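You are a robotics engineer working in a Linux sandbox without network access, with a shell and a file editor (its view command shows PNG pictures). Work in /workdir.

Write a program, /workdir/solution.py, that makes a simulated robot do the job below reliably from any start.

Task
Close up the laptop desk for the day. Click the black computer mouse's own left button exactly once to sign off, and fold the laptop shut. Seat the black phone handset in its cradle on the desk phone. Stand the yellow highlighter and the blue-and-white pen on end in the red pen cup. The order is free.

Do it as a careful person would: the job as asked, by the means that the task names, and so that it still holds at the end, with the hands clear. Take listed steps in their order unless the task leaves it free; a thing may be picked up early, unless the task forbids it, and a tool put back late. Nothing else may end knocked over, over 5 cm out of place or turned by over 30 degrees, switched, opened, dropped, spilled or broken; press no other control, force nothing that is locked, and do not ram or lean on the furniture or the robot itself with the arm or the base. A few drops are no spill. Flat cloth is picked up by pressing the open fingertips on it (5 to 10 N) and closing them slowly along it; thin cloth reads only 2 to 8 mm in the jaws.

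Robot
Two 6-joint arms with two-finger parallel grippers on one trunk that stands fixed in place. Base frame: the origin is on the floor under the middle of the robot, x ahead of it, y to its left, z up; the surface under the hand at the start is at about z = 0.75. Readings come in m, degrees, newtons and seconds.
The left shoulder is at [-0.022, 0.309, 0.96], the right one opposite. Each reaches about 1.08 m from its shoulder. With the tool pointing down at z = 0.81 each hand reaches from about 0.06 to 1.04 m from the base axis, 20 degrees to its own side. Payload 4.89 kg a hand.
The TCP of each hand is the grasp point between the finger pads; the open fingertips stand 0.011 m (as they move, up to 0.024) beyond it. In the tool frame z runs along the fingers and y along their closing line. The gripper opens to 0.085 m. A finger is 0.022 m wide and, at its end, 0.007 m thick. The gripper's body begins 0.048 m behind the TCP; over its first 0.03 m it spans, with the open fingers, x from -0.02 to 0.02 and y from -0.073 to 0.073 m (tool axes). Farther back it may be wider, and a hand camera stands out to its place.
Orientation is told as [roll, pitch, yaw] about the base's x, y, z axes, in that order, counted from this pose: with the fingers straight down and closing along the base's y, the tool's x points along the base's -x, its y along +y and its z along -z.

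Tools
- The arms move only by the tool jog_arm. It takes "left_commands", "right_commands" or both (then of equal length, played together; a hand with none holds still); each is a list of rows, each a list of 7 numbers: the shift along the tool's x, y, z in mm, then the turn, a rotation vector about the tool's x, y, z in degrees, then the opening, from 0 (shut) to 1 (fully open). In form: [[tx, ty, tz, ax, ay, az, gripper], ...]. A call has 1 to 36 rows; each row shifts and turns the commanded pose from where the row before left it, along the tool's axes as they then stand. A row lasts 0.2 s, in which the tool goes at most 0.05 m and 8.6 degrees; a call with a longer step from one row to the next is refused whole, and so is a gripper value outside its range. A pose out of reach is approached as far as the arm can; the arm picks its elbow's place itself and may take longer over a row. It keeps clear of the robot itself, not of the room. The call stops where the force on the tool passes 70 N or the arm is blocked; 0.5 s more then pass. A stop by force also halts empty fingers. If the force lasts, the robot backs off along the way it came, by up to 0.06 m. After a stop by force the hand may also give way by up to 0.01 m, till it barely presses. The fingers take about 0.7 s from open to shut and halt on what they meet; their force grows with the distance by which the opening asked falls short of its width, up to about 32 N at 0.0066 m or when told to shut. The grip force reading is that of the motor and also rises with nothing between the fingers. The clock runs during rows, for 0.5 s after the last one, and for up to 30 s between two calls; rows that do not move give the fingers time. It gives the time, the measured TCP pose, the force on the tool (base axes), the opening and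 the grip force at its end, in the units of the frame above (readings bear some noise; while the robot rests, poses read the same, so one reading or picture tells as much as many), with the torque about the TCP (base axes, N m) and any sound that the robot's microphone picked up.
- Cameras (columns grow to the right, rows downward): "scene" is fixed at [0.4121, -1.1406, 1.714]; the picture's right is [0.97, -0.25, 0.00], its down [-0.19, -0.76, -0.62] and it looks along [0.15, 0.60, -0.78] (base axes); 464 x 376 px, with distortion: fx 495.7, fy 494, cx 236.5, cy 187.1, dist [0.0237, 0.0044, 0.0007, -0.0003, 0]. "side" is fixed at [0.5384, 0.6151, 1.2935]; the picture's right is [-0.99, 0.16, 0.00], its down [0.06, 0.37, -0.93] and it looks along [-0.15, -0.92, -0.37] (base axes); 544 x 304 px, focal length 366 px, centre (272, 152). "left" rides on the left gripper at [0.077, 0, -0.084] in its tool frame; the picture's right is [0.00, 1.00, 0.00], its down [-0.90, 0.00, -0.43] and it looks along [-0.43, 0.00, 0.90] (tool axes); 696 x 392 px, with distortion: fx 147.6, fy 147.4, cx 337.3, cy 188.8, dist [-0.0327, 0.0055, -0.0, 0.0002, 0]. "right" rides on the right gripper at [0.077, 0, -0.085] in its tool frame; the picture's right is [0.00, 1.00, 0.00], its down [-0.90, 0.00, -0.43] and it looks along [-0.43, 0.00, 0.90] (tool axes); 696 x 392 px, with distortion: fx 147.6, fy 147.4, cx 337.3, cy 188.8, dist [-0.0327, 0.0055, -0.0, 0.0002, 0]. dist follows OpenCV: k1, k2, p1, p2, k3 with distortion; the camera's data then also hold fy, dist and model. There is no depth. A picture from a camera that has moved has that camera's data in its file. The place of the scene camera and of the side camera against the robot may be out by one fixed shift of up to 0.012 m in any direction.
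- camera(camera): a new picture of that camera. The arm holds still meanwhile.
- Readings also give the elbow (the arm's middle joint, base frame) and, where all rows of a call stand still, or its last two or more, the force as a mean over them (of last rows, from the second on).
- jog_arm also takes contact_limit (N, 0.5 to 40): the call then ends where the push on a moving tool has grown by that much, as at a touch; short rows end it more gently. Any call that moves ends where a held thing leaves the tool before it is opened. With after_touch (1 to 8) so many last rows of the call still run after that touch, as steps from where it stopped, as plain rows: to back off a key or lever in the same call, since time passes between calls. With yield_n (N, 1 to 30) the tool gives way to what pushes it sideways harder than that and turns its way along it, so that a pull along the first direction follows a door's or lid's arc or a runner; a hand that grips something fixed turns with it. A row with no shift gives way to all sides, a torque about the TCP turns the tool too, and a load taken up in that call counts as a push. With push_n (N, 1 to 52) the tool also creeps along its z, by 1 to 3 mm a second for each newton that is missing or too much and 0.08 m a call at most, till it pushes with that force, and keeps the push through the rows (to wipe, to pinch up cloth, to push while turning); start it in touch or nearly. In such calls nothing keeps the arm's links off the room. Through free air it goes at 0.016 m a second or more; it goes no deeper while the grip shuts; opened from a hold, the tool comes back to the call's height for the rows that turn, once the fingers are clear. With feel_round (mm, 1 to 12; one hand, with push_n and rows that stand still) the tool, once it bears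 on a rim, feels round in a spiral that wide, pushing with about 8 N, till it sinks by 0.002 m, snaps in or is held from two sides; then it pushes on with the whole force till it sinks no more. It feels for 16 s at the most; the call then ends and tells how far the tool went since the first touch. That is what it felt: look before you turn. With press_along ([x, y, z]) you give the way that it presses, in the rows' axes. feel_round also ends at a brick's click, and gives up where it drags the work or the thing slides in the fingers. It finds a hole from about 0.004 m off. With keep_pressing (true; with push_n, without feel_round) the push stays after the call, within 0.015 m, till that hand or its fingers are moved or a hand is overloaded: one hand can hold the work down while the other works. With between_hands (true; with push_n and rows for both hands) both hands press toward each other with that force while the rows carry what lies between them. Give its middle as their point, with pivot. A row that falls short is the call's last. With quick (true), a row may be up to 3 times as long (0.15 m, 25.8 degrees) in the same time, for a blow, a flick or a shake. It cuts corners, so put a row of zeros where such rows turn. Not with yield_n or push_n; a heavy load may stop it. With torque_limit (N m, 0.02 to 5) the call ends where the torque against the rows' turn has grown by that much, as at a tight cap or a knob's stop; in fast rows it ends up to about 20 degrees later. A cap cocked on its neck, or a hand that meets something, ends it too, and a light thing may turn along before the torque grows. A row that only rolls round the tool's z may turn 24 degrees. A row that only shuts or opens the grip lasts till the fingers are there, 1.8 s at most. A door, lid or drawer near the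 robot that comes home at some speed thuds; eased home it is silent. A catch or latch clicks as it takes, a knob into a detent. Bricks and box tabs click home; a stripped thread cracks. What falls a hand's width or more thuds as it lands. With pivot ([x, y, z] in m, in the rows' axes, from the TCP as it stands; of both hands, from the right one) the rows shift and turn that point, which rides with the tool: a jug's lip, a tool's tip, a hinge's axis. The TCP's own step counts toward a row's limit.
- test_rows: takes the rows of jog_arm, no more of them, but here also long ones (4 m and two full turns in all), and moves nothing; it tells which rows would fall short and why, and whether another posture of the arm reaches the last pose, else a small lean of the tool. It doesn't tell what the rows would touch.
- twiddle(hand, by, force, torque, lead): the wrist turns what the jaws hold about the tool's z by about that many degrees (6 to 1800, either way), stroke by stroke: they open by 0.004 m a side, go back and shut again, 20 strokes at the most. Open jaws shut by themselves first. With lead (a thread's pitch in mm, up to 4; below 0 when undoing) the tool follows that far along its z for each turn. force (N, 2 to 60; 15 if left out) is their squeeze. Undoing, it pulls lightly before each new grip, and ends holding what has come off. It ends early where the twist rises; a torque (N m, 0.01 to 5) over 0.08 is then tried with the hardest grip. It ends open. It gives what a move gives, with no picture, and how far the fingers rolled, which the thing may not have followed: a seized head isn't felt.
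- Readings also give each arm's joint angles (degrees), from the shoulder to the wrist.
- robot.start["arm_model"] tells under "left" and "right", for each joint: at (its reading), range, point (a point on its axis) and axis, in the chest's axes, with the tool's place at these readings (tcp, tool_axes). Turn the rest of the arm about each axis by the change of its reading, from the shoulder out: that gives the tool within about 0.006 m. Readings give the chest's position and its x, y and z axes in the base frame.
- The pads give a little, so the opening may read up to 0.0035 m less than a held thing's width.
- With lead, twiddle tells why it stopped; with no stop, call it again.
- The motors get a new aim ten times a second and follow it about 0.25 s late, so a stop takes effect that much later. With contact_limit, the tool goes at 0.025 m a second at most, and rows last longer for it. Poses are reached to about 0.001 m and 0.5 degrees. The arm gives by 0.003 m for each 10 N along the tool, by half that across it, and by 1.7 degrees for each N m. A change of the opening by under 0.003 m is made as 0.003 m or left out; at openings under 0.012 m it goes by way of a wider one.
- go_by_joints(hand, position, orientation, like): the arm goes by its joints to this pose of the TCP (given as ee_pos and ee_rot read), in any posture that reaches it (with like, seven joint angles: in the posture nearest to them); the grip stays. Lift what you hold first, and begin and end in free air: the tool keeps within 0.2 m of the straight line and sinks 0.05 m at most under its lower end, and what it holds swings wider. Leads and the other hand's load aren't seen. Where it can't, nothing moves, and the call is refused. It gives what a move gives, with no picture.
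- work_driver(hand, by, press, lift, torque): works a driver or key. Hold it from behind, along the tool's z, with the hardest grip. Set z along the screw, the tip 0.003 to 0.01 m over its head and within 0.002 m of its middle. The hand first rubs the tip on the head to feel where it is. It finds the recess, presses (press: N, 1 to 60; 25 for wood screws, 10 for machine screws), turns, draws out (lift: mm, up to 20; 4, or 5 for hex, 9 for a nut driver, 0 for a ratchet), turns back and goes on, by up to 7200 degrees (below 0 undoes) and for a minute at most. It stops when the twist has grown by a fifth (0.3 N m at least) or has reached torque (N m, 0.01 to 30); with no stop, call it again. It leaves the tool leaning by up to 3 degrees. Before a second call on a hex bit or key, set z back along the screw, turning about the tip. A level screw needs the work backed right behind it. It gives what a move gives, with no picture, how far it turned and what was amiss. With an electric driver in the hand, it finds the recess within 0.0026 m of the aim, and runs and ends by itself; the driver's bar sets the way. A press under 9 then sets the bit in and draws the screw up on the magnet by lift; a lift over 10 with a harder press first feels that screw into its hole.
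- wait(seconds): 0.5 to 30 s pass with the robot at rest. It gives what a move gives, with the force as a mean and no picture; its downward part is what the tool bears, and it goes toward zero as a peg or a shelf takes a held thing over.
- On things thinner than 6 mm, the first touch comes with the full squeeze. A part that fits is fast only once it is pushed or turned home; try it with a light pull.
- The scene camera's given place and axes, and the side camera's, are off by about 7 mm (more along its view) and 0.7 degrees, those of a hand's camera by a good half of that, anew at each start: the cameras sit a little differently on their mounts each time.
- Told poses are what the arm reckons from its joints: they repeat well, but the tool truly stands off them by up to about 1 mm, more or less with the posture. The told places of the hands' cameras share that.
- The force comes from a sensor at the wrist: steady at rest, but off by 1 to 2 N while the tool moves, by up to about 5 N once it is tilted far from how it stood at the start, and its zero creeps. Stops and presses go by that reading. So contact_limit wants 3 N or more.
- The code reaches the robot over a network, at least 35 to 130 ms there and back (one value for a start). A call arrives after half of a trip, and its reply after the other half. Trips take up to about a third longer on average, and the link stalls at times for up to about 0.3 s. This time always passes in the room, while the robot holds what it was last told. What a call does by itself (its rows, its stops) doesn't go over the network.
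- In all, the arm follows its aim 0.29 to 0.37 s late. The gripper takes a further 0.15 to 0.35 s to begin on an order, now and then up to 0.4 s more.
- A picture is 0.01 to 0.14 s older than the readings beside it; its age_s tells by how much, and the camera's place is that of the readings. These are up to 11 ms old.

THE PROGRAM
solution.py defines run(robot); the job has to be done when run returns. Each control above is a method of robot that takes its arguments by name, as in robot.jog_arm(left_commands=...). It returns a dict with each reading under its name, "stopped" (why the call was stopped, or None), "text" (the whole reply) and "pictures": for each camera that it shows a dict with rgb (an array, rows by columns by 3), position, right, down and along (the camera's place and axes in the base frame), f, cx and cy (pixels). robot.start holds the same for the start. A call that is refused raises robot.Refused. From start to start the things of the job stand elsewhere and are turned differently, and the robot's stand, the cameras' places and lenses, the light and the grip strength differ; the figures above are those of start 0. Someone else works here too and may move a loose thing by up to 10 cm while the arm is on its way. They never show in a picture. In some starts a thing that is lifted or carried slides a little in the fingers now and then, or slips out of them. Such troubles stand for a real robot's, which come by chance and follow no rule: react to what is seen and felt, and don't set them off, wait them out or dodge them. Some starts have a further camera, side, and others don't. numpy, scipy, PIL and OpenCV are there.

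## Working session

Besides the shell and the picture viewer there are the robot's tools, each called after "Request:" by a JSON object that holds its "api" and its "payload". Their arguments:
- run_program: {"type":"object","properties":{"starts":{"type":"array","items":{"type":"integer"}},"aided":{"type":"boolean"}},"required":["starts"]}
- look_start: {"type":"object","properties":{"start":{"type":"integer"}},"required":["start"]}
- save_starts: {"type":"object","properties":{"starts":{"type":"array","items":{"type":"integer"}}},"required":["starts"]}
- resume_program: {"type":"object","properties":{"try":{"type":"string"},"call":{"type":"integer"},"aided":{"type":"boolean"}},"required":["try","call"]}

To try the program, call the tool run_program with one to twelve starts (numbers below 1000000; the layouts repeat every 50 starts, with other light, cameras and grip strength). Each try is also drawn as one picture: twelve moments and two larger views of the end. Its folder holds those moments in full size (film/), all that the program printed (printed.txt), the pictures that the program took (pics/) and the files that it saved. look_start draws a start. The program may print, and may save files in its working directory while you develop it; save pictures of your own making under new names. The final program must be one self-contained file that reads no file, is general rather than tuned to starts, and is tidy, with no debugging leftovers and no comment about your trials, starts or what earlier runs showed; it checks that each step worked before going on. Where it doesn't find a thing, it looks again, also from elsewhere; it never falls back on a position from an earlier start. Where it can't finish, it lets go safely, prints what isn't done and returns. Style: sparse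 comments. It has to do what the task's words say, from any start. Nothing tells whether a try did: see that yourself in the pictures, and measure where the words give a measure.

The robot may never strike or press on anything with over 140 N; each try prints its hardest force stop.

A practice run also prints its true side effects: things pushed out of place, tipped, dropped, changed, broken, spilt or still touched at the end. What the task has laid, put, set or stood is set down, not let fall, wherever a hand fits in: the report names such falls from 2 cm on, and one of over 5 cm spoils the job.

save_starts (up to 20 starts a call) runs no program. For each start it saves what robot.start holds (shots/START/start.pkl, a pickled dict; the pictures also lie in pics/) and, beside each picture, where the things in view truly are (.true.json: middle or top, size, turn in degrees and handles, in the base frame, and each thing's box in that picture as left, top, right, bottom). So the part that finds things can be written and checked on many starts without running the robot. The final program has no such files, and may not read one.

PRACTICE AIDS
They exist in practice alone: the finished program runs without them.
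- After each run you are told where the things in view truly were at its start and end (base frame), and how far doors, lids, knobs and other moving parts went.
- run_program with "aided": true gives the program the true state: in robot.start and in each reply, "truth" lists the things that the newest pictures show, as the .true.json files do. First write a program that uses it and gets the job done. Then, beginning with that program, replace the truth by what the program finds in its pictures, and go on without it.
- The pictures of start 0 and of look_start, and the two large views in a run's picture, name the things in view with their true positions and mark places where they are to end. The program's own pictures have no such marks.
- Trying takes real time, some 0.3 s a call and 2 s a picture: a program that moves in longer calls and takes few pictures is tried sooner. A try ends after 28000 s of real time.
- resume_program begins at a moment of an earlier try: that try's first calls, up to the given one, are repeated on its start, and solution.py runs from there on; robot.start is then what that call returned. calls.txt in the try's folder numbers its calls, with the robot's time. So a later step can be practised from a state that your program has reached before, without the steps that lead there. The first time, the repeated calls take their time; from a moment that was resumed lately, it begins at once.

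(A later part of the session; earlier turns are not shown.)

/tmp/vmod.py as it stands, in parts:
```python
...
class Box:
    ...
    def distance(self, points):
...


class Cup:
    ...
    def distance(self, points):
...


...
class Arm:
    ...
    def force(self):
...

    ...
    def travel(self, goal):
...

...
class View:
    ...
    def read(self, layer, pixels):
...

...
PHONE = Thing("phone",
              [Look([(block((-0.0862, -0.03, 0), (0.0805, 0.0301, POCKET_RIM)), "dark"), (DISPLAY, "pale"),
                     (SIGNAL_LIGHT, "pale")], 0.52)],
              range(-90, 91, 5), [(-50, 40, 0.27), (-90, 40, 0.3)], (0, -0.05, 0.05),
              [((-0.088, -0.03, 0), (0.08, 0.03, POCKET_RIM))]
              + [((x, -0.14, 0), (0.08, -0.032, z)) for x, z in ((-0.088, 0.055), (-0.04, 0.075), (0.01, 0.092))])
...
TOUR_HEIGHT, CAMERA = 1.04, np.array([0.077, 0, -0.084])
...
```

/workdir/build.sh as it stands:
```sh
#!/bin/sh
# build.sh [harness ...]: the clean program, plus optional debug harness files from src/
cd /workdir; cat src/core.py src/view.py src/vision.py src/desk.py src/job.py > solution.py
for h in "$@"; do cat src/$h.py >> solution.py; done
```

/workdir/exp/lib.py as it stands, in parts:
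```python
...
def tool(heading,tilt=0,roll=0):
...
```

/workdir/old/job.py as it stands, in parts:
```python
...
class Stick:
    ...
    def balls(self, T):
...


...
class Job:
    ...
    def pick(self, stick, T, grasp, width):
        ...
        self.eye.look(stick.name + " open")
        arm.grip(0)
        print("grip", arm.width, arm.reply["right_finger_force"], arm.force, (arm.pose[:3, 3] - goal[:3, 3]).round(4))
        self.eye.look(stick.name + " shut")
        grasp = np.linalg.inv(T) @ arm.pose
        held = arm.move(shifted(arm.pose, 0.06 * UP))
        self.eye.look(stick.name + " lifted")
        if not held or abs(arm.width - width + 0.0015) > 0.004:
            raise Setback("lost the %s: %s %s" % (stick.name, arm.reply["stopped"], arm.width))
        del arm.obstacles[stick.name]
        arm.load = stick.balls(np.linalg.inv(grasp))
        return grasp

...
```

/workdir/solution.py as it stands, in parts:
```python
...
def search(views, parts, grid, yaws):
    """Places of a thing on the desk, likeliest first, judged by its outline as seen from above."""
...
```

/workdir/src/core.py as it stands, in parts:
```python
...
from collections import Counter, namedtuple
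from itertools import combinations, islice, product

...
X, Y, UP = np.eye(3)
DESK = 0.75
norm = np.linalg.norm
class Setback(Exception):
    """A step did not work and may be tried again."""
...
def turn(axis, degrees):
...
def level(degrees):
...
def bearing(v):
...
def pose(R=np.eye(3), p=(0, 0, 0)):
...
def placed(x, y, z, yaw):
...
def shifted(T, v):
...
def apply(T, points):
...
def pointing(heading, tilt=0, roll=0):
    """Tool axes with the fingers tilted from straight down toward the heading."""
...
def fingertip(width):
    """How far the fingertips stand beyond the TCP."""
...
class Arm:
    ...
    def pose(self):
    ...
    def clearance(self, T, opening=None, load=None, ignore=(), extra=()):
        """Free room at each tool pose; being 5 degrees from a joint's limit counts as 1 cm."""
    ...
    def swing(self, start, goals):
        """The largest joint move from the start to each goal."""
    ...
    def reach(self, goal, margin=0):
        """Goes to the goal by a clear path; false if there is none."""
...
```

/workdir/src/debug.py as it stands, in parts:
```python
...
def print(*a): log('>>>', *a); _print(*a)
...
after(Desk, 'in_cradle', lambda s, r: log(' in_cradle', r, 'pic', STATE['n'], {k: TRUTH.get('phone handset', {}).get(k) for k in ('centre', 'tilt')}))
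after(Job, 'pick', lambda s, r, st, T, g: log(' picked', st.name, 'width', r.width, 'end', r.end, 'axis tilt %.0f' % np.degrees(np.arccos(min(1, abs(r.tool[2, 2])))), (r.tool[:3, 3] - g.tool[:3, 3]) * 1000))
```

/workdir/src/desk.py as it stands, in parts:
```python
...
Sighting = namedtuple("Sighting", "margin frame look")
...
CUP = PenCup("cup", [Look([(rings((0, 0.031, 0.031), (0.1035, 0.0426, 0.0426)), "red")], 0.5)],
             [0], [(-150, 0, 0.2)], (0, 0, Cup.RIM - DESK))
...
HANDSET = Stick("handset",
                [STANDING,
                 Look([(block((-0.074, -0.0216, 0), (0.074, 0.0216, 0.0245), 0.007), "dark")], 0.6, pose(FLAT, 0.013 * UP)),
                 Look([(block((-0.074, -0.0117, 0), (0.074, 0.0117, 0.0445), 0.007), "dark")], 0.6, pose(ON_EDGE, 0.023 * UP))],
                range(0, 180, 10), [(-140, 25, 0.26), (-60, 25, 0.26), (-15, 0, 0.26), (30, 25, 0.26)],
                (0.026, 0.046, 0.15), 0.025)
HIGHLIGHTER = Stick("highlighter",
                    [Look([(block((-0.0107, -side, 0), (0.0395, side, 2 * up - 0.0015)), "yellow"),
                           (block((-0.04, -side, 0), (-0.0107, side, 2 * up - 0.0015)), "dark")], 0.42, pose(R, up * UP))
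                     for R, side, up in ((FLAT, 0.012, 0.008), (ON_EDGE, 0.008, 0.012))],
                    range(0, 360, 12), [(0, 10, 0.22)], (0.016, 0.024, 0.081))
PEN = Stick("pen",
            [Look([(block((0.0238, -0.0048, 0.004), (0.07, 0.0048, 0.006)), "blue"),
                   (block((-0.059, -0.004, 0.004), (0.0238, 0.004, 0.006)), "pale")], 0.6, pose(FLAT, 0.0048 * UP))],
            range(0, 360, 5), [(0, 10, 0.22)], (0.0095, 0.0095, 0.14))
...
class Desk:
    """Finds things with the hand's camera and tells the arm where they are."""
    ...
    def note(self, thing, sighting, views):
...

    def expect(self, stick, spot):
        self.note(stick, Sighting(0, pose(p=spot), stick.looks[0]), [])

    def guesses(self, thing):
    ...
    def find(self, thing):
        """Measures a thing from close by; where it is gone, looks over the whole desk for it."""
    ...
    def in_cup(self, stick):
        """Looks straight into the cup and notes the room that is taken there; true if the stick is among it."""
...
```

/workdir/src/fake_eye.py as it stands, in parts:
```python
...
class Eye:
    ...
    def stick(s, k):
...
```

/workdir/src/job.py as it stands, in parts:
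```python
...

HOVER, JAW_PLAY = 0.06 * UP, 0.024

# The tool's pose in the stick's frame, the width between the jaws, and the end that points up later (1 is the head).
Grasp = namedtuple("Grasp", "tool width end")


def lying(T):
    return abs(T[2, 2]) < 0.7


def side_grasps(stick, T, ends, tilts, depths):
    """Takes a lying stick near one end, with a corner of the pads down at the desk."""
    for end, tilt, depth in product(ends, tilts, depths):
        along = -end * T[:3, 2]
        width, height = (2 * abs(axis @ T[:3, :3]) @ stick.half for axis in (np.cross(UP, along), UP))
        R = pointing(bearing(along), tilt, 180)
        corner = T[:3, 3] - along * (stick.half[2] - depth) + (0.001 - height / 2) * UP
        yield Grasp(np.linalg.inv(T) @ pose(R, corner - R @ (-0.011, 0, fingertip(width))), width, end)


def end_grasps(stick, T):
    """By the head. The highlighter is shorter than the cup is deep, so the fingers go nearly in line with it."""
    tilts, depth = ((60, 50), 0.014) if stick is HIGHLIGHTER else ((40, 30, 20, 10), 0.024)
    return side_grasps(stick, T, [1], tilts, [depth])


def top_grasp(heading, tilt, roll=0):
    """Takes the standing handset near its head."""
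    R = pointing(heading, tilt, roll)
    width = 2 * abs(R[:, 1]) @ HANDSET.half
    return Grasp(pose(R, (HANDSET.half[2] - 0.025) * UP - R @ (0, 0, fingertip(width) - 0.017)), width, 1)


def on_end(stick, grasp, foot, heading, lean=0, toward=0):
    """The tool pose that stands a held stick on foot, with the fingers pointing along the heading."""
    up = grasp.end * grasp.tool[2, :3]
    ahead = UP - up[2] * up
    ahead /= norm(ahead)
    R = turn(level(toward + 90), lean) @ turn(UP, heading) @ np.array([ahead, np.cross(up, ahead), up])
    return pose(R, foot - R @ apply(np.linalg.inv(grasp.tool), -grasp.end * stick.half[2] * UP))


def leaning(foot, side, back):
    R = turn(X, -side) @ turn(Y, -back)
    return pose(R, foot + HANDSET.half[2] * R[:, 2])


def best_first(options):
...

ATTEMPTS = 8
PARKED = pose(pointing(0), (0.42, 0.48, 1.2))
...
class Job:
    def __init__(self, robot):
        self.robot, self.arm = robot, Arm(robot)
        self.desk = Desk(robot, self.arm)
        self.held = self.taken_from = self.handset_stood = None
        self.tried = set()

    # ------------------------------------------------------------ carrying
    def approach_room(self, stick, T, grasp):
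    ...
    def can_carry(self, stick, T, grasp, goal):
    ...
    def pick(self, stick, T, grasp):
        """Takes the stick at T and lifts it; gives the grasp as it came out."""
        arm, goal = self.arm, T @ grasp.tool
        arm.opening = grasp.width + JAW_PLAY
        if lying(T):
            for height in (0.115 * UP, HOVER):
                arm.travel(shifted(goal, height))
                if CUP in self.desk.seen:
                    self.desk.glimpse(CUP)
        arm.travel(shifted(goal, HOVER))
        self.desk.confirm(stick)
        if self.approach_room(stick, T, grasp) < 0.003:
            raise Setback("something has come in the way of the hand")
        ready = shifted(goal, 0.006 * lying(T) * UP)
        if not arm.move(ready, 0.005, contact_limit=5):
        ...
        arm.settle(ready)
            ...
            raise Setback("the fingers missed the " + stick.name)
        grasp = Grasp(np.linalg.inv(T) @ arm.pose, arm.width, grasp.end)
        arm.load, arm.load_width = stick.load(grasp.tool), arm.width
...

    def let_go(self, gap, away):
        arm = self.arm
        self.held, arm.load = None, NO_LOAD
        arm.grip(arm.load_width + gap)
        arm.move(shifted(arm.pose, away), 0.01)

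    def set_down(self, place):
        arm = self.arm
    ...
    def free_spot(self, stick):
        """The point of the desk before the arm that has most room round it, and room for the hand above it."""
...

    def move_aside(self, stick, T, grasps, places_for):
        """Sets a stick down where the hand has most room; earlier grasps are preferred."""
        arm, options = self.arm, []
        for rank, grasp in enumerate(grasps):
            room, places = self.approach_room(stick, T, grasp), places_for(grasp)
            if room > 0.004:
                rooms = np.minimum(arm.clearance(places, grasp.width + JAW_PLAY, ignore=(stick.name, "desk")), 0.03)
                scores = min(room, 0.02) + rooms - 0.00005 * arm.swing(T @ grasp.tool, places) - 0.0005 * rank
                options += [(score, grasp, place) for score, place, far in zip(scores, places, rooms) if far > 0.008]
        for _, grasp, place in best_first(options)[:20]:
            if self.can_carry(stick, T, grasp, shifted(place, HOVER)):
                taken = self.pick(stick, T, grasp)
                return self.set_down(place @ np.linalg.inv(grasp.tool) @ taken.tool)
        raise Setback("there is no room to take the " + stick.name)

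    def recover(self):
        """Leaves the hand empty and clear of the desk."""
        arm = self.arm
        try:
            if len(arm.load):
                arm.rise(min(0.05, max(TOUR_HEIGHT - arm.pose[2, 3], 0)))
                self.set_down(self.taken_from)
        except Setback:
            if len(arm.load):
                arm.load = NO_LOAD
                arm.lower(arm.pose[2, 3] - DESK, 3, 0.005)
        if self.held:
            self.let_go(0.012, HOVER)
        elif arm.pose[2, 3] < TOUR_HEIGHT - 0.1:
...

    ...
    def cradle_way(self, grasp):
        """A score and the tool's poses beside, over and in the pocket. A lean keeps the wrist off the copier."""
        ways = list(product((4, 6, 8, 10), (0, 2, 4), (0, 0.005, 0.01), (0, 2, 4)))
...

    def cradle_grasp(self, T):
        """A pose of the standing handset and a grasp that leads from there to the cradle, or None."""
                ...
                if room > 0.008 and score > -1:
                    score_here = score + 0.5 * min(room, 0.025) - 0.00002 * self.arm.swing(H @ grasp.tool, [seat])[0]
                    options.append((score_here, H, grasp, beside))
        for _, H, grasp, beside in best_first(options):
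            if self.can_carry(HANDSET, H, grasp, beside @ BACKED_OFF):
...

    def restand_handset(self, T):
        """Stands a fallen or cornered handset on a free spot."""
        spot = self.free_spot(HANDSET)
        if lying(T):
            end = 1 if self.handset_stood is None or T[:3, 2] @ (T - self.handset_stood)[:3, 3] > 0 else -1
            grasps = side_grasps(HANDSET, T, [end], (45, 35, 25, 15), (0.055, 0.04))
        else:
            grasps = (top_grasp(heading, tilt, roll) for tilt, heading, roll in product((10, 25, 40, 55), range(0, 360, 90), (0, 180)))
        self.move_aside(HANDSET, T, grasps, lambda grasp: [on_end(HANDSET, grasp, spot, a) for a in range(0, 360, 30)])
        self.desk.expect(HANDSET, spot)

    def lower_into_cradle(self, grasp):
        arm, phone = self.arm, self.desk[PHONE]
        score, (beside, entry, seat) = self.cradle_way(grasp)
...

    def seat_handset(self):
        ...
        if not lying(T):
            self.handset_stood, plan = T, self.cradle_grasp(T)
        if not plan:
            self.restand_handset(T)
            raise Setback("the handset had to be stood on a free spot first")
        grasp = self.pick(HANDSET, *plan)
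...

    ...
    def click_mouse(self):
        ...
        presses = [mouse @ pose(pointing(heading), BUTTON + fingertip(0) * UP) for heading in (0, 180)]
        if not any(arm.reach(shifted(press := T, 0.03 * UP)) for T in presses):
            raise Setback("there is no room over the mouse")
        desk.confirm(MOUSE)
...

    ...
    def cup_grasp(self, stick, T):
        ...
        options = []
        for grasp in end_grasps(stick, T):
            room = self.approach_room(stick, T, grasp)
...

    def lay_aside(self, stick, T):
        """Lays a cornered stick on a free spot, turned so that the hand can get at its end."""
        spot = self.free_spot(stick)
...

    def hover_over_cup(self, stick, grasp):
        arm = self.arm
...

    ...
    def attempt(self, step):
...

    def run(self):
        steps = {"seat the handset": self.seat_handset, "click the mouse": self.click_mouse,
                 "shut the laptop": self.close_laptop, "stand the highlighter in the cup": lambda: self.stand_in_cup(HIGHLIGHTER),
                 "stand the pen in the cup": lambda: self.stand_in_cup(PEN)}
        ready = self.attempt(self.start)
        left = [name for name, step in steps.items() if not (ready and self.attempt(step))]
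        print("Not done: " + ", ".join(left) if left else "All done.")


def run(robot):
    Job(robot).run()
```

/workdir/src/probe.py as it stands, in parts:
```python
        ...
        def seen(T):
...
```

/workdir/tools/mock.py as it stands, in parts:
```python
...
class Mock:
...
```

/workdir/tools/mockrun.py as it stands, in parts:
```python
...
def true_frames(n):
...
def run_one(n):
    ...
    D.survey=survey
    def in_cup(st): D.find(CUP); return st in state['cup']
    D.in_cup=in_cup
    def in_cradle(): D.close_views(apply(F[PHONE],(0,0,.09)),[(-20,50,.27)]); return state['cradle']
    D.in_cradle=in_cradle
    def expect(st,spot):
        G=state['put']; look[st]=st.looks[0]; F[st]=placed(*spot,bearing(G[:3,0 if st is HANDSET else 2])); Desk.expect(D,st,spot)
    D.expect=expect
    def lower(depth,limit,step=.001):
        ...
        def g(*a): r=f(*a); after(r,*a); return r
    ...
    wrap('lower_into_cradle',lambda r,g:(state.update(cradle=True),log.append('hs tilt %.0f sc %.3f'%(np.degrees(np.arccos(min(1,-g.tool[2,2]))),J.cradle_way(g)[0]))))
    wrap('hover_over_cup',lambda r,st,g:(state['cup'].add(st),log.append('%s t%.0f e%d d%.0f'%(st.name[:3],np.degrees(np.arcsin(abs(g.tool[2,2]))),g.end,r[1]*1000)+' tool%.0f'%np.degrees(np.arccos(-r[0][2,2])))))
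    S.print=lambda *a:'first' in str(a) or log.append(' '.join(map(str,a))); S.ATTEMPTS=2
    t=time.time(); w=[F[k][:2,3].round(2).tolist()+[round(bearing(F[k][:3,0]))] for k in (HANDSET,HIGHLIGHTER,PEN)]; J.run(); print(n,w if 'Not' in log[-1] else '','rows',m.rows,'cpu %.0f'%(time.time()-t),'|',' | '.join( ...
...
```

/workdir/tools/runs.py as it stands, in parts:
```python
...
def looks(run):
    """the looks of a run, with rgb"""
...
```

View /workdir/v/a.png

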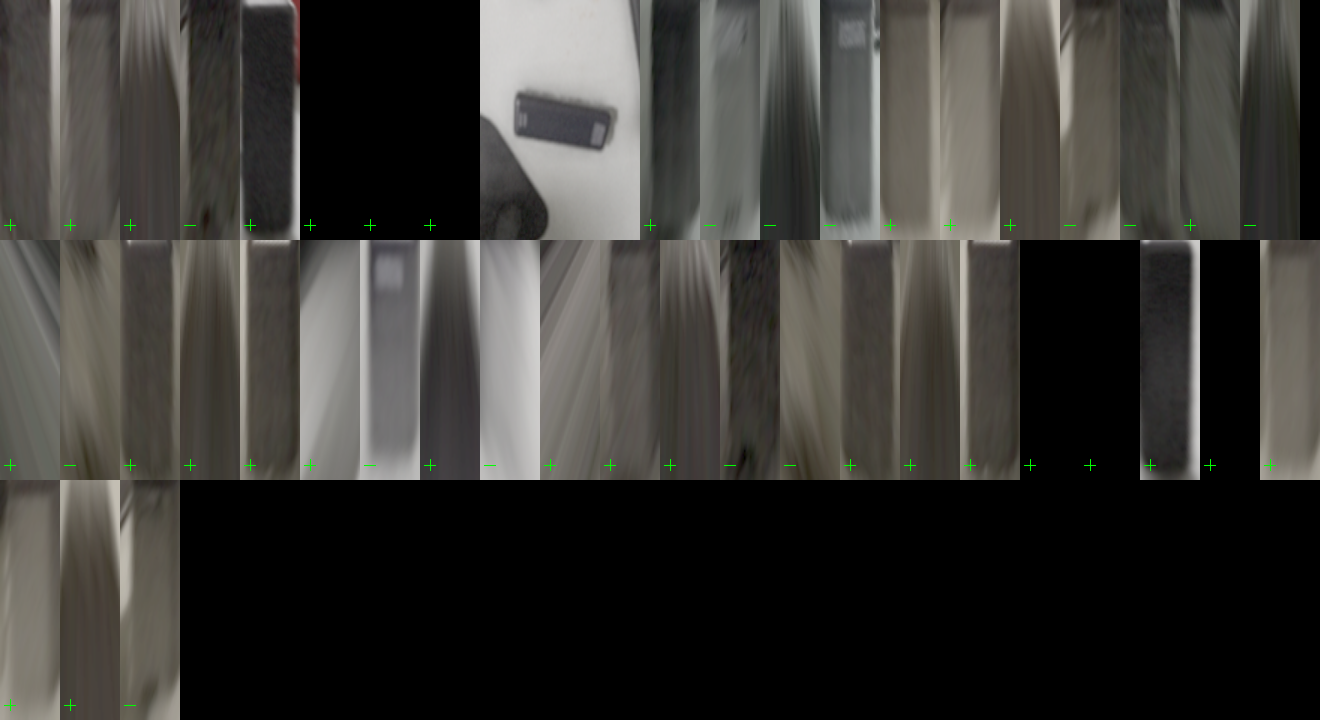

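```bash
cd /workdir && python - <<'E'
def sub(f,a,b):
    s=open(f).read(); assert s.count(a)==1,(f,a,s.count(a)); open(f,'w').write(s.replace(a,b))
def between(f,a,b,new):
    s=open(f).read(); i=s.index(a); j=s.index(b,i) if b else len(s); open(f,'w').write(s[:i]+new+s[j:])
J='src/job.py'
between(J,'HOVER, JAW_PLAY','def leaning(','''HOVER, JAW_PLAY = 0.06 * UP, 0.024
# Tilts of the fingers, and how far from the head they take hold. The highlighter is shorter than the cup is deep.
HEAD_GRASPS = {HIGHLIGHTER: ((60, 50), [0.014]), PEN: ((40, 30, 20, 10), [0.024]),
               HANDSET: ((45, 35, 25, 15), (0.055, 0.04))}

# The tool's pose in the stick's frame, and the width between the jaws.
Grasp = namedtuple("Grasp", "tool width")


def lying(T):
    return abs(T[2, 2]) < 0.7


def side_grasps(stick, T, tilts, depths, ends=(1,), rolls=(180,)):
    """Takes a lying stick from the side of one end, with a corner of the pads down at the desk."""
    for end, roll, tilt, depth in product(ends, rolls, tilts, depths):
        along = -end * T[:3, 2]
        width, height = (2 * abs(axis @ T[:3, :3]) @ stick.half for axis in (np.cross(UP, along), UP))
        R = pointing(bearing(along), tilt, roll)
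        corner = T[:3, 3] - along * (stick.half[2] - depth) + (0.001 - height / 2) * UP
        tcp = corner - R @ (0.011 * np.cos(np.radians(roll)), 0, fingertip(width))
        yield Grasp(np.linalg.inv(T) @ pose(R, tcp), width)


def head_grasps(stick, T):
    return side_grasps(stick, T, *HEAD_GRASPS[stick])


def top_grasp(heading, tilt, roll=0):
    """Takes the standing handset near its head."""
    R = pointing(heading, tilt, roll)
    width = 2 * abs(R[:, 1]) @ HANDSET.half
    return Grasp(pose(R, (HANDSET.half[2] - 0.025) * UP - R @ (0, 0, fingertip(width) - 0.017)), width)


def on_end(stick, grasp, foot, heading, lean=0, toward=0):
    """The tool pose that stands a held stick on foot, with the fingers pointing along the heading."""
    up = grasp.tool[2, :3]
    ahead = UP - up[2] * up
    ahead /= norm(ahead)
    R = turn(level(toward + 90), lean) @ turn(UP, heading) @ np.array([ahead, np.cross(up, ahead), up])
    return pose(R, foot - R @ apply(np.linalg.inv(grasp.tool), -stick.half[2] * UP))


''')
sub(J,'''        self.held = self.taken_from = self.handset_stood = None
        self.tried = set()
''','''        self.held = self.taken_from = None
        self.handset_foot, self.tried = np.zeros(3), set()
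''')
sub(J,'arm.width, grasp.end)','arm.width)')
between(J,'    def move_aside(','    def recover(','''    def move_aside(self, stick, T, grasps, places_for):
        """Sets a stick down where the hand has most room, preferring earlier grasps; gives its new pose or None."""
        arm, options = self.arm, []
        for rank, grasp in enumerate(grasps):
            room, places = self.approach_room(stick, T, grasp), places_for(grasp)
            if room > 0.004:
                rooms = np.minimum(arm.clearance(places, grasp.width + JAW_PLAY, ignore=(stick.name, "desk")), 0.03)
                scores = min(room, 0.02) + rooms - 0.00005 * arm.swing(T @ grasp.tool, places) - 0.0003 * rank
                options += [(score, grasp, place) for score, place, far in zip(scores, places, rooms) if far > 0.008]
        for _, grasp, place in best_first(options)[:20]:
            if self.can_carry(stick, T, grasp, shifted(place, HOVER)):
                goal = place @ np.linalg.inv(grasp.tool)
                self.set_down(goal @ self.pick(stick, T, grasp).tool)
                self.desk.expect(stick, goal)
                return goal

    def lay_aside(self, stick, T):
        """Lays a cornered stick on a free spot, turned so that the hand can get at its head; gives its new pose."""
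        middle = self.free_spot(stick) + (T[2, 3] - DESK) * UP
        goals = [pose(turn(UP, yaw) @ T[:3, :3], middle) for yaw in range(0, 360, 30)]
        goals.sort(key=lambda goal: -self.approach_room(stick, goal, next(head_grasps(stick, goal))))
        grasps = side_grasps(stick, T, (0, 15, 30), (stick.half[2], 0.018), (1, -1), (180, 0))
        moved = self.move_aside(stick, T, grasps, lambda grasp: [goal @ grasp.tool for goal in goals[:3]])
        if moved is None:
            raise Setback("there is no room to take the " + stick.name)
        return moved

''')
sub(J,'''        arm = self.arm
        try:
            if len(arm.load):
''','''        arm = self.arm
        if self.held is HANDSET:
            self.handset_foot = arm.pose[:3, 3]
        try:
            if len(arm.load):
''')
sub(J,'''A lean keeps the wrist off the copier."""''','''Leaning clears the copier and the plant."""''')
sub(J,'''                    score_here = score + 0.5 * min(room, 0.025) - 0.00002 * self.arm.swing(H @ grasp.tool, [seat])[0]
                    options.append((score_here, H, grasp, beside))
''','''                    swing = self.arm.swing(H @ grasp.tool, [seat])[0]
                    options.append((score + 0.5 * min(room, 0.025) - 0.00002 * swing, H, grasp, beside))
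''')
between(J,'    def restand_handset(','    def lower_into_cradle(','''    def restand_handset(self, T):
        """Stands a fallen or cornered handset on a free spot; its head is the end that fell farther."""
        spot = self.free_spot(HANDSET)
        if T[:2, 2] @ (T[:3, 3] - self.handset_foot)[:2] < -0.001:
            T = T @ pose(turn(X, 180))
        grasps = head_grasps(HANDSET, T) if lying(T) else (
            top_grasp(heading, tilt, roll) for tilt, heading, roll in product((10, 25, 40, 55), range(0, 360, 90), (0, 180)))
        moved = self.move_aside(HANDSET, T, grasps, lambda g: [on_end(HANDSET, g, spot, yaw) for yaw in range(0, 360, 30)])
        if moved is None and not lying(T):
            raise Setback("there is no room to take the handset")
        self.handset_foot = apply(self.lay_aside(HANDSET, T) if moved is None else moved, -HANDSET.half[2] * UP)

''')
sub(J,"self.handset_stood, plan = T, self.cradle_grasp(T)","self.handset_foot, plan = T[:3, 3], self.cradle_grasp(T)")
sub(J,'"the handset had to be stood on a free spot first"','"the handset had to be put on a free spot first"')
sub(J,'''        if not any(arm.reach(shifted(press := T, 0.03 * UP)) for T in presses):
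''','''        press = next((T for T in presses if arm.reach(shifted(T, 0.03 * UP))), None)
        if press is None:
''')
sub(J,'for grasp in end_grasps(stick, T):','for grasp in head_grasps(stick, T):')
between(J,'    def lay_aside(self, stick, T):\n        """Lays a cornered stick on a free spot, turned so that the hand can get at its end.','    def hover_over_cup','')
between(J,'    def run(self):','def run(robot)','''    def run(self):
        """What fails is tried again at the end, and the cup is then looked into once more."""
        steps = {"seat the handset": self.seat_handset, "click the mouse": self.click_mouse,
                 "shut the laptop": self.close_laptop}
        pens = {"stand the %s in the cup" % stick.name: partial(self.stand_in_cup, stick) for stick in (HIGHLIGHTER, PEN)}
        left = {**steps, **pens}
        for _ in range(2 if self.attempt(self.start) else 0):
            left = {name: step for name, step in {**left, **pens}.items() if not self.attempt(step)}
        print("Not done: " + ", ".join(left) if left else "All done.")


''')
sub(J,'ATTEMPTS = 8','ATTEMPTS = 6')
sub('src/core.py','from itertools import','from functools import partial\nfrom itertools import')
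sub('src/desk.py','''    def expect(self, stick, spot):
        self.note(stick, Sighting(0, pose(p=spot), stick.looks[0]), [])
''','''    def expect(self, stick, T):
        """Notes where the hand has put a stick."""
        look = min(stick.looks, key=lambda look: abs(look.rest[2, 3] + DESK - T[2, 3]))
        self.note(stick, Sighting(0, placed(*T[:2, 3], DESK, bearing(T[:3, :3] @ look.rest[0, :3])), look), [])
''')
sub('src/debug.py',"'end', r.end, ","")
M='tools/mockrun.py'
sub(M,"""    def expect(st,spot):
        G=state['put']; look[st]=st.looks[0]; F[st]=placed(*spot,bearing(G[:3,0 if st is HANDSET else 2])); Desk.expect(D,st,spot)
""","""    def expect(st,T):
        Desk.expect(D,st,T); _,F[st],look[st]=D.seen[st]
""")
sub(M,"'%s t%.0f e%d d%.0f'%(st.name[:3],np.degrees(np.arcsin(abs(g.tool[2,2]))),g.end,r[1]*1000)","'%s t%.0f d%.0f'%(st.name[:3],np.degrees(np.arcsin(abs(g.tool[2,2]))),r[1]*1000)")
sub(M,"    def in_cup(st): D.find(CUP); return st in state['cup']","""    def in_cup(st):
        if HIGHLIGHTER in state['cup']:
            u=state['hl']; D.cup_holds={HIGHLIGHTER:(placed(.003,0,.044,n*37),np.array([.009,.012,.044])) if n%2 else (placed(*(u*.016)[:2],.044,bearing(u)),np.array([.016,.012,.044]))}
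        D.find(CUP); return st in state['cup']""")
sub(M,"(state['cup'].add(st),","(state['cup'].add(st),state.setdefault('hl',level(bearing((r[0]@np.linalg.inv(g.tool))[:3,2]))),")
sub(M,"S.ATTEMPTS=2","S.ATTEMPTS=3")
E
sed -n '/def close_laptop/,/lid is still open/p' src/job.py | tail -14; ./build.sh; export OMP_NUM_THREADS=1; (python tools/mockrun.py 400-409 > v/m1.txt 2>&1 &  python tools/mockrun.py 410-419 > v/m2.txt 2>&1; wait); cat v/m1.txt v/m2.txt | cut -c1-330
```

```text
        desk.confirm(LAPTOP)
        if not arm.move(path[0], 0.005, contact_limit=8):
            raise Setback("the fingers met something behind the lid")
        arm.follow(path, contact_limit=40)
        for _ in range(3):
            if arm.pose[2, 3] < path[-1][2, 3] + 0.02 and arm.force[2] < 45 and not arm.lower(0.008, 7):
                continue
            if arm.pose[2, 3] < path[-1][2, 3] + 0.002:
                break
        gap = arm.pose[2, 3] - path[-1][2, 3]
        arm.move(shifted(arm.pose, 0.05 * UP - 0.04 * path[-1][:3, 2]))
        desk.find(LAPTOP)
        if gap > 0.004 or desk.lid_angle > 8:
            raise Setback("the lid is still open")
400  rows 973 cpu 6 | PUT [ 0.44 -0.4 ] | hs tilt 14 sc 0.012 | lid y0.00 t50 x-1 | PUT [ 0.41 -0.39] | hig t50 d6 tool26 | pen t10 d9 tool80 | All done.
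401 [[0.73, -0.76, 163], [0.43, -0.37, -55], [0.31, -0.07, 91]] rows 920 cpu 8 | Setback: there is no clear way | Setback: there is no clear way | Setback: there is no clear way | lid y0.00 t50 x-1 | hig t60 d0 tool16 | pen t40 d0 tool46 | Setback: there is no clear way | Setback: there is no clear way | Setback: there is no cle
402  rows 1033 cpu 9 | PUT [ 0.56 -0.47] | PUT [ 0.56 -0.47] | hs tilt 20 sc 0.012 | lid y0.00 t50 x-1 | hig t50 d6 tool26 | pen t40 d0 tool44 | All done.
403  rows 1112 cpu 9 | PUT [ 0.56 -0.47] | PUT [ 0.56 -0.47] | hs tilt 20 sc 0.012 | lid y0.00 t50 x-1 | PUT [ 0.56 -0.47] | hig t60 d0 tool16 | pen t20 d3 tool66 | All done.
404 [[0.6, -0.61, -54], [0.27, -0.23, -116], [0.32, -0.02, -169]] rows 1049 cpu 9 | PUT [ 0.56 -0.47] | hs tilt 20 sc 0.012 | lid y0.00 t50 x-1 | Setback: there is no room to take the highlighter | Setback: there is no room to take the highlighter | Setback: there is no room to take the highlighter | pen t20 d0 tool64 | Setback:
405  rows 1127 cpu 10 | PUT [ 0.45 -0.35] | PUT [ 0.45 -0.35] | hs tilt 20 sc 0.012 | lid y0.00 t50 x-1 | hig t50 d6 tool26 | PUT [ 0.4  -0.32] | pen t40 d0 tool46 | All done.
406  rows 928 cpu 10 | PUT [ 0.56 -0.52] | hs tilt 20 sc 0.012 | lid y0.00 t50 x-1 | hig t60 d0 tool16 | pen t30 d0 tool54 | All done.
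407  rows 1100 cpu 13 | PUT [ 0.61 -0.52] | PUT [ 0.61 -0.52] | hs tilt 20 sc 0.012 | lid y0.00 t50 x-1 | PUT [ 0.5 -0.4] | hig t60 d0 tool16 | pen t20 d0 tool64 | All done.
408  rows 1161 cpu 12 | PUT [ 0.61 -0.52] | PUT [ 0.61 -0.52] | hs tilt 20 sc 0.012 | lid y0.00 t50 x-1 | PUT [ 0.61 -0.52] | hig t50 d6 tool26 | pen t30 d0 tool56 | All done.
409  rows 1238 cpu 10 | PUT [ 0.44 -0.35] | PUT [ 0.44 -0.35] | hs tilt 20 sc 0.012 | lid y0.00 t50 x-1 | PUT [ 0.44 -0.35] | hig t60 d0 tool16 | PUT [ 0.44 -0.35] | pen t40 d0 tool46 | All done.
410  rows 1182 cpu 8 | PUT [ 0.56 -0.52] | PUT [ 0.56 -0.52] | hs tilt 20 sc 0.012 | lid y0.00 t50 x-1 | hig t50 d6 tool26 | PUT [ 0.46 -0.42] | pen t40 d0 tool46 | All done.
411  rows 1032 cpu 8 | PUT [ 0.4  -0.37] | hs tilt 20 sc 0.012 | lid y0.00 t50 x-1 | hig t60 d0 tool16 | PUT [ 0.4  -0.37] | pen t40 d0 tool46 | All done.
412 [[0.73, -0.77, -10], [0.47, -0.32, 34], [0.39, -0.08, -33]] rows 1005 cpu 8 | Setback: there is no room to take the handset | Setback: there is no room to take the handset | Setback: there is no room to take the handset | lid y0.00 t50 x-1 | hig t50 d6 tool26 | PUT [ 0.61 -0.52] | pen t30 d0 tool54 | Setback: there is no roo
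413  rows 905 cpu 10 | PUT [ 0.56 -0.47] | hs tilt 20 sc 0.012 | lid y0.00 t50 x-1 | hig t60 d0 tool16 | pen t30 d0 tool54 | All done.
414  rows 1109 cpu 7 | PUT [ 0.56 -0.47] | PUT [ 0.56 -0.47] | hs tilt 20 sc 0.012 | lid y0.00 t50 x-1 | PUT [ 0.46 -0.37] | hig t50 d6 tool26 | pen t20 d9 tool74 | All done.
415 [[0.68, -0.7, 164], [0.43, -0.31, 19], [0.43, -0.15, -25]] rows 882 cpu 7 | Setback: there is no clear way | Setback: there is no clear way | Setback: there is no clear way | lid y0.00 t50 x-1 | hig t50 d6 tool26 | pen t20 d0 tool64 | Setback: there is no clear way | Setback: there is no clear way | Setback: there is no clea
416  rows 1010 cpu 8 | PUT [ 0.56 -0.47] | PUT [ 0.56 -0.47] | hs tilt 20 sc 0.012 | lid y0.00 t50 x-1 | hig t50 d6 tool26 | pen t40 d0 tool44 | All done.
417  rows 990 cpu 7 | PUT [ 0.61 -0.52] | PUT [ 0.61 -0.52] | hs tilt 20 sc 0.012 | lid y0.00 t50 x-1 | hig t50 d6 tool26 | pen t10 d0 tool74 | All done.
418  rows 1046 cpu 16 | PUT [ 0.56 -0.52] | hs tilt 20 sc 0.012 | lid y0.00 t50 x-1 | PUT [ 0.56 -0.52] | hig t60 d0 tool16 | pen t30 d0 tool56 | All done.
419 [[0.91, -0.83, 126], [0.41, -0.37, -48], [0.4, -0.2, -61]] rows 696 cpu 8 | Setback: there is no room to take the handset | Setback: there is no room to take the handset | Setback: there is no room to take the handset | lid y0.00 t50 x-1 | hig t60 d0 tool16 | pen t40 d0 tool46 | Setback: there is no room to take the handset 
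```

```bash
cd /workdir && python - <<'E'
def sub(f,a,b):
    s=open(f).read(); assert s.count(a)==1,(f,a,s.count(a)); open(f,'w').write(s.replace(a,b))
J='src/job.py'
sub(J,'''                arm.travel(shifted(goal, height))
                if CUP in self.desk.seen:
''','''                if CUP in self.desk.seen and arm.reach(shifted(goal, height)):
''')
sub(J,'''        for _ in range(3):
            if arm.pose[2, 3] < path[-1][2, 3] + 0.02 and arm.force[2] < 45 and not arm.lower(0.008, 7):
                continue
            if arm.pose[2, 3] < path[-1][2, 3] + 0.002:
                break
        gap = arm.pose[2, 3] - path[-1][2, 3]
''','''        for _ in range(3):
            gap = arm.pose[2, 3] - path[-1][2, 3]
            if gap > 0.02 or arm.force[2] > 45 or (arm.lower(0.008, 7) and gap < 0.003):
                break
        gap = arm.pose[2, 3] - path[-1][2, 3]
''')
E
./build.sh; cat > exp/nearcup.py <<'E'
import sys,os; sys.path[:0]=['/workdir/tools','/workdir']
from mockrun import *
S.support=lambda v,p,T:-abs(np.degrees(np.arctan2(T[0,2],T[2,2])))
rng=np.random.default_rng(1); res={HIGHLIGHTER:[],PEN:[]}
for n in range(40):
    m=Mock(n); F,look=true_frames(n); J=Job(m); D=J.desk
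    for th in F:
        if th not in(HANDSET,HIGHLIGHTER,PEN): D.note(th,Sighting(0,F[th],look[th]),[])
    obs=[s for k,g in J.arm.obstacles.items() if k!='desk' for s in g]
    for st in (HIGHLIGHTER,PEN)*2:
        while 1:
            r=.12*np.sqrt(rng.uniform()); T=placed(*(F[CUP][:3,3]+r*level(rng.uniform(0,360))),rng.uniform(0,360))@st.looks[0].rest
            P=apply(T,balls(np.eye(4),st.half,.004)[:,:3])
            if min(s.distance(P).min() for s in obs)>.004 and T[0,3]>F[PHONE][0,3]-.595: break
        def best(tilts,depths,sides=(0,),play=.024):
            S.JAW_PLAY=play; out=[]
            for g in side_grasps(st,T,tilts,depths,(1,-1),(180,0)):
                for s in sides:
                    out.append(J.approach_room(st,T,Grasp(pose(turn(UP,s))@g.tool,g.width)))
            return max(out)*1000
        d=(st.half[2],.018)
        res[st].append([r*1000,best((0,15,30),d),best((0,15,30),d,play=.014),best((0,15,30,45),d+(.008,)),best((0,15,30,45),d+(.008,),(0,-12,12),.016),best((0,15,30,45),d+(.008,),(0,-12,12,-25,25),.016)])
for st,r in res.items(): r=np.array(r); print(st.name,(r[:,1:]>4).mean(0),'near',(r[r[:,0]<80,1:]>4).mean(0).round(2),(r[:,0]<80).mean())
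E
OMP_NUM_THREADS=1 python exp/nearcup.py
```

```text
highlighter [0.7625 0.7875 0.8875 0.9375 0.95  ] near [0.39 0.44 0.61 0.72 0.78] 0.225
pen [0.9    0.9125 0.95   1.     1.    ] near [0.78 0.81 0.93 1.   1.  ] 0.3375
```

```bash
cd /workdir && python - <<'E'
def sub(f,a,b):
    s=open(f).read(); assert s.count(a)==1,(f,a,s.count(a)); open(f,'w').write(s.replace(a,b))
J='src/job.py'
sub(J,'''        yield Grasp(np.linalg.inv(T) @ pose(R, tcp), width)
''','''        if (tcp + R @ CAMERA)[2] > DESK + 0.03:
            yield Grasp(np.linalg.inv(T) @ pose(R, tcp), width)
''')
sub(J,"(0, 15, 30), (stick.half[2], 0.018), (1, -1), (180, 0))","(0, 15, 30, 45), (stick.half[2], 0.02, 0.008), (1, -1), (180, 0))")
E
./build.sh; export OMP_NUM_THREADS=1; (python tools/mockrun.py 401 404 412 0-17 > v/m1.txt 2>&1 &  python tools/mockrun.py 415 18-39 > v/m2.txt 2>&1; wait); cat v/m1.txt v/m2.txt | sed 's/lid y0.00 t50 x-1 | //' | cut -c1-200
```

```text
401  rows 1002 cpu 11 | PUT [ 0.61 -0.52] | PUT [ 0.61 -0.52] | hs tilt 20 sc 0.012 | hig t60 d0 tool16 | pen t40 d0 tool46 | All done.
404 [[0.6, -0.61, -54], [0.27, -0.23, -116], [0.32, -0.02, -169]] rows 1049 cpu 10 | PUT [ 0.56 -0.47] | hs tilt 20 sc 0.012 | Setback: there is no room to take the highlighter | Setback: there is no 
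412  rows 1299 cpu 15 | Setback: there is no room to take the handset | Setback: there is no room to take the handset | Setback: there is no room to take the handset | hig t50 d6 tool26 | PUT [ 0.61 -
0  rows 752 cpu 10 | hs tilt 20 sc 0.012 | hig t60 d0 tool16 | pen t40 d0 tool44 | All done.
1  rows 745 cpu 10 | hs tilt 20 sc 0.012 | hig t60 d0 tool16 | pen t40 d0 tool44 | All done.
2  rows 743 cpu 11 | hs tilt 20 sc 0.012 | hig t60 d0 tool16 | pen t30 d0 tool54 | All done.
3  rows 753 cpu 11 | hs tilt 20 sc 0.012 | hig t60 d0 tool16 | pen t40 d0 tool44 | All done.
4  rows 755 cpu 11 | hs tilt 20 sc 0.012 | hig t60 d0 tool16 | pen t40 d0 tool44 | All done.
5  rows 746 cpu 12 | hs tilt 20 sc 0.012 | hig t60 d0 tool16 | pen t40 d0 tool44 | All done.
6  rows 745 cpu 10 | hs tilt 20 sc 0.012 | hig t60 d0 tool16 | pen t40 d0 tool44 | All done.
7  rows 761 cpu 8 | hs tilt 20 sc 0.012 | hig t60 d0 tool16 | pen t40 d0 tool46 | All done.
8  rows 757 cpu 9 | hs tilt 20 sc 0.012 | hig t60 d0 tool16 | pen t40 d0 tool44 | All done.
9  rows 740 cpu 12 | hs tilt 20 sc 0.012 | hig t60 d0 tool16 | pen t40 d0 tool44 | All done.
10  rows 770 cpu 9 | hs tilt 20 sc 0.012 | hig t60 d0 tool16 | pen t40 d0 tool46 | All done.
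11  rows 754 cpu 10 | hs tilt 20 sc 0.012 | hig t60 d0 tool16 | pen t40 d0 tool44 | All done.
12  rows 764 cpu 12 | hs tilt 20 sc 0.012 | hig t60 d0 tool16 | pen t40 d0 tool44 | All done.
13  rows 744 cpu 11 | hs tilt 20 sc 0.012 | hig t60 d0 tool16 | pen t40 d0 tool44 | All done.
14  rows 756 cpu 12 | hs tilt 20 sc 0.012 | hig t60 d0 tool16 | pen t40 d0 tool44 | All done.
15  rows 737 cpu 11 | hs tilt 20 sc 0.012 | hig t60 d0 tool16 | pen t40 d0 tool44 | All done.
16  rows 756 cpu 10 | hs tilt 22 sc 0.009 | hig t60 d0 tool16 | pen t40 d0 tool44 | All done.
17  rows 760 cpu 10 | hs tilt 20 sc 0.012 | hig t60 d0 tool16 | pen t20 d0 tool64 | All done.
415  rows 977 cpu 9 | PUT [ 0.56 -0.47] | PUT [ 0.56 -0.47] | hs tilt 20 sc 0.012 | hig t50 d6 tool26 | pen t20 d0 tool64 | All done.
18  rows 751 cpu 9 | hs tilt 20 sc 0.012 | hig t60 d0 tool16 | pen t40 d0 tool44 | All done.
19  rows 757 cpu 10 | hs tilt 20 sc 0.012 | hig t60 d0 tool16 | pen t40 d0 tool44 | All done.
20  rows 743 cpu 9 | hs tilt 20 sc 0.012 | hig t60 d0 tool16 | pen t20 d0 tool64 | All done.
21  rows 751 cpu 12 | hs tilt 20 sc 0.012 | hig t60 d0 tool16 | pen t40 d0 tool46 | All done.
22  rows 743 cpu 12 | hs tilt 20 sc 0.012 | hig t60 d0 tool16 | pen t40 d0 tool44 | All done.
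23  rows 762 cpu 9 | hs tilt 20 sc 0.012 | hig t60 d0 tool16 | pen t40 d0 tool44 | All done.
24  rows 768 cpu 11 | hs tilt 20 sc 0.012 | hig t60 d0 tool16 | pen t40 d0 tool44 | All done.
25  rows 759 cpu 12 | hs tilt 20 sc 0.012 | hig t60 d0 tool16 | pen t40 d0 tool44 | All done.
26  rows 764 cpu 9 | hs tilt 20 sc 0.012 | hig t60 d0 tool16 | pen t40 d0 tool44 | All done.
27  rows 750 cpu 10 | hs tilt 20 sc 0.012 | hig t60 d0 tool16 | pen t40 d0 tool44 | All done.
28  rows 728 cpu 9 | hs tilt 20 sc 0.012 | hig t60 d0 tool16 | pen t40 d0 tool44 | All done.
29  rows 760 cpu 11 | hs tilt 20 sc 0.012 | hig t60 d0 tool16 | pen t40 d0 tool44 | All done.
30  rows 741 cpu 13 | hs tilt 20 sc 0.012 | hig t60 d0 tool16 | pen t40 d0 tool44 | All done.
31  rows 749 cpu 11 | hs tilt 20 sc 0.012 | hig t60 d0 tool16 | pen t40 d0 tool46 | All done.
32  rows 749 cpu 11 | hs tilt 20 sc 0.012 | hig t60 d0 tool16 | pen t40 d0 tool44 | All done.
33  rows 749 cpu 11 | hs tilt 20 sc 0.012 | hig t60 d0 tool16 | pen t40 d0 tool44 | All done.
34  rows 747 cpu 12 | hs tilt 20 sc 0.012 | hig t60 d0 tool16 | pen t40 d0 tool44 | All done.
35  rows 748 cpu 11 | hs tilt 20 sc 0.012 | hig t60 d0 tool16 | pen t40 d0 tool44 | All done.
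36  rows 749 cpu 11 | hs tilt 24 sc 0.005 | hig t60 d0 tool16 | pen t40 d0 tool44 | All done.
37  rows 759 cpu 9 | hs tilt 20 sc 0.012 | hig t60 d0 tool16 | pen t40 d0 tool44 | All done.
38  rows 747 cpu 10 | hs tilt 20 sc 0.012 | hig t60 d0 tool16 | pen t40 d0 tool44 | All done.
39  rows 746 cpu 8 | hs tilt 20 sc 0.012 | hig t60 d0 tool16 | pen t40 d0 tool46 | All done.
```

```bash
cd /workdir && ./build.sh debug && python -c "import ast;ast.parse(open('solution.py').read())" && cat > tools/brief.py <<'E'
"""brief.py RUNGLOB: the noteworthy lines of each log"""
import sys,glob,re
for f in sorted(glob.glob(f'/workdir/runs/{sys.argv[1]}*/log.txt')):
    print('==',f.split('/')[-2])
    for l in open(f):
        l=l.rstrip(); m=re.search(r'see (\w+) pic (\d+) (\d) views look (\d) margin (\S+)/(\S+) \[(.*)\]',l)
        if m:
            try: e=[abs(float(x)) for x in m[7].split()]
            except ValueError: continue
            mg,o=float(m[5]),float(m[6]); tour=int(m[3])>=5
            if mg<-.12 and m[1] in('pen','highlighter') and not tour and max(e[:2])>20: continue
            if (mg<.06 or mg<o+.1 or max(e[:2])>(6 if tour else 4) or e[2]>(8 if tour else 4)): print(l[:120])
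        elif re.search('>>>|STOP|thud',l) or ('moved' in l and not re.search('moved (phone handset|highlighter|pen) ',l)) or 'in_cradle False' in l: print(l[:170])
        elif 'feel 4 touch' in l and 'uvz' in l and '[-3' not in l.split('uvz')[1][:5] and '[-2' not in l.split('uvz')[1][:5]: print(l[:190])
E
```

```text
(no output)
```

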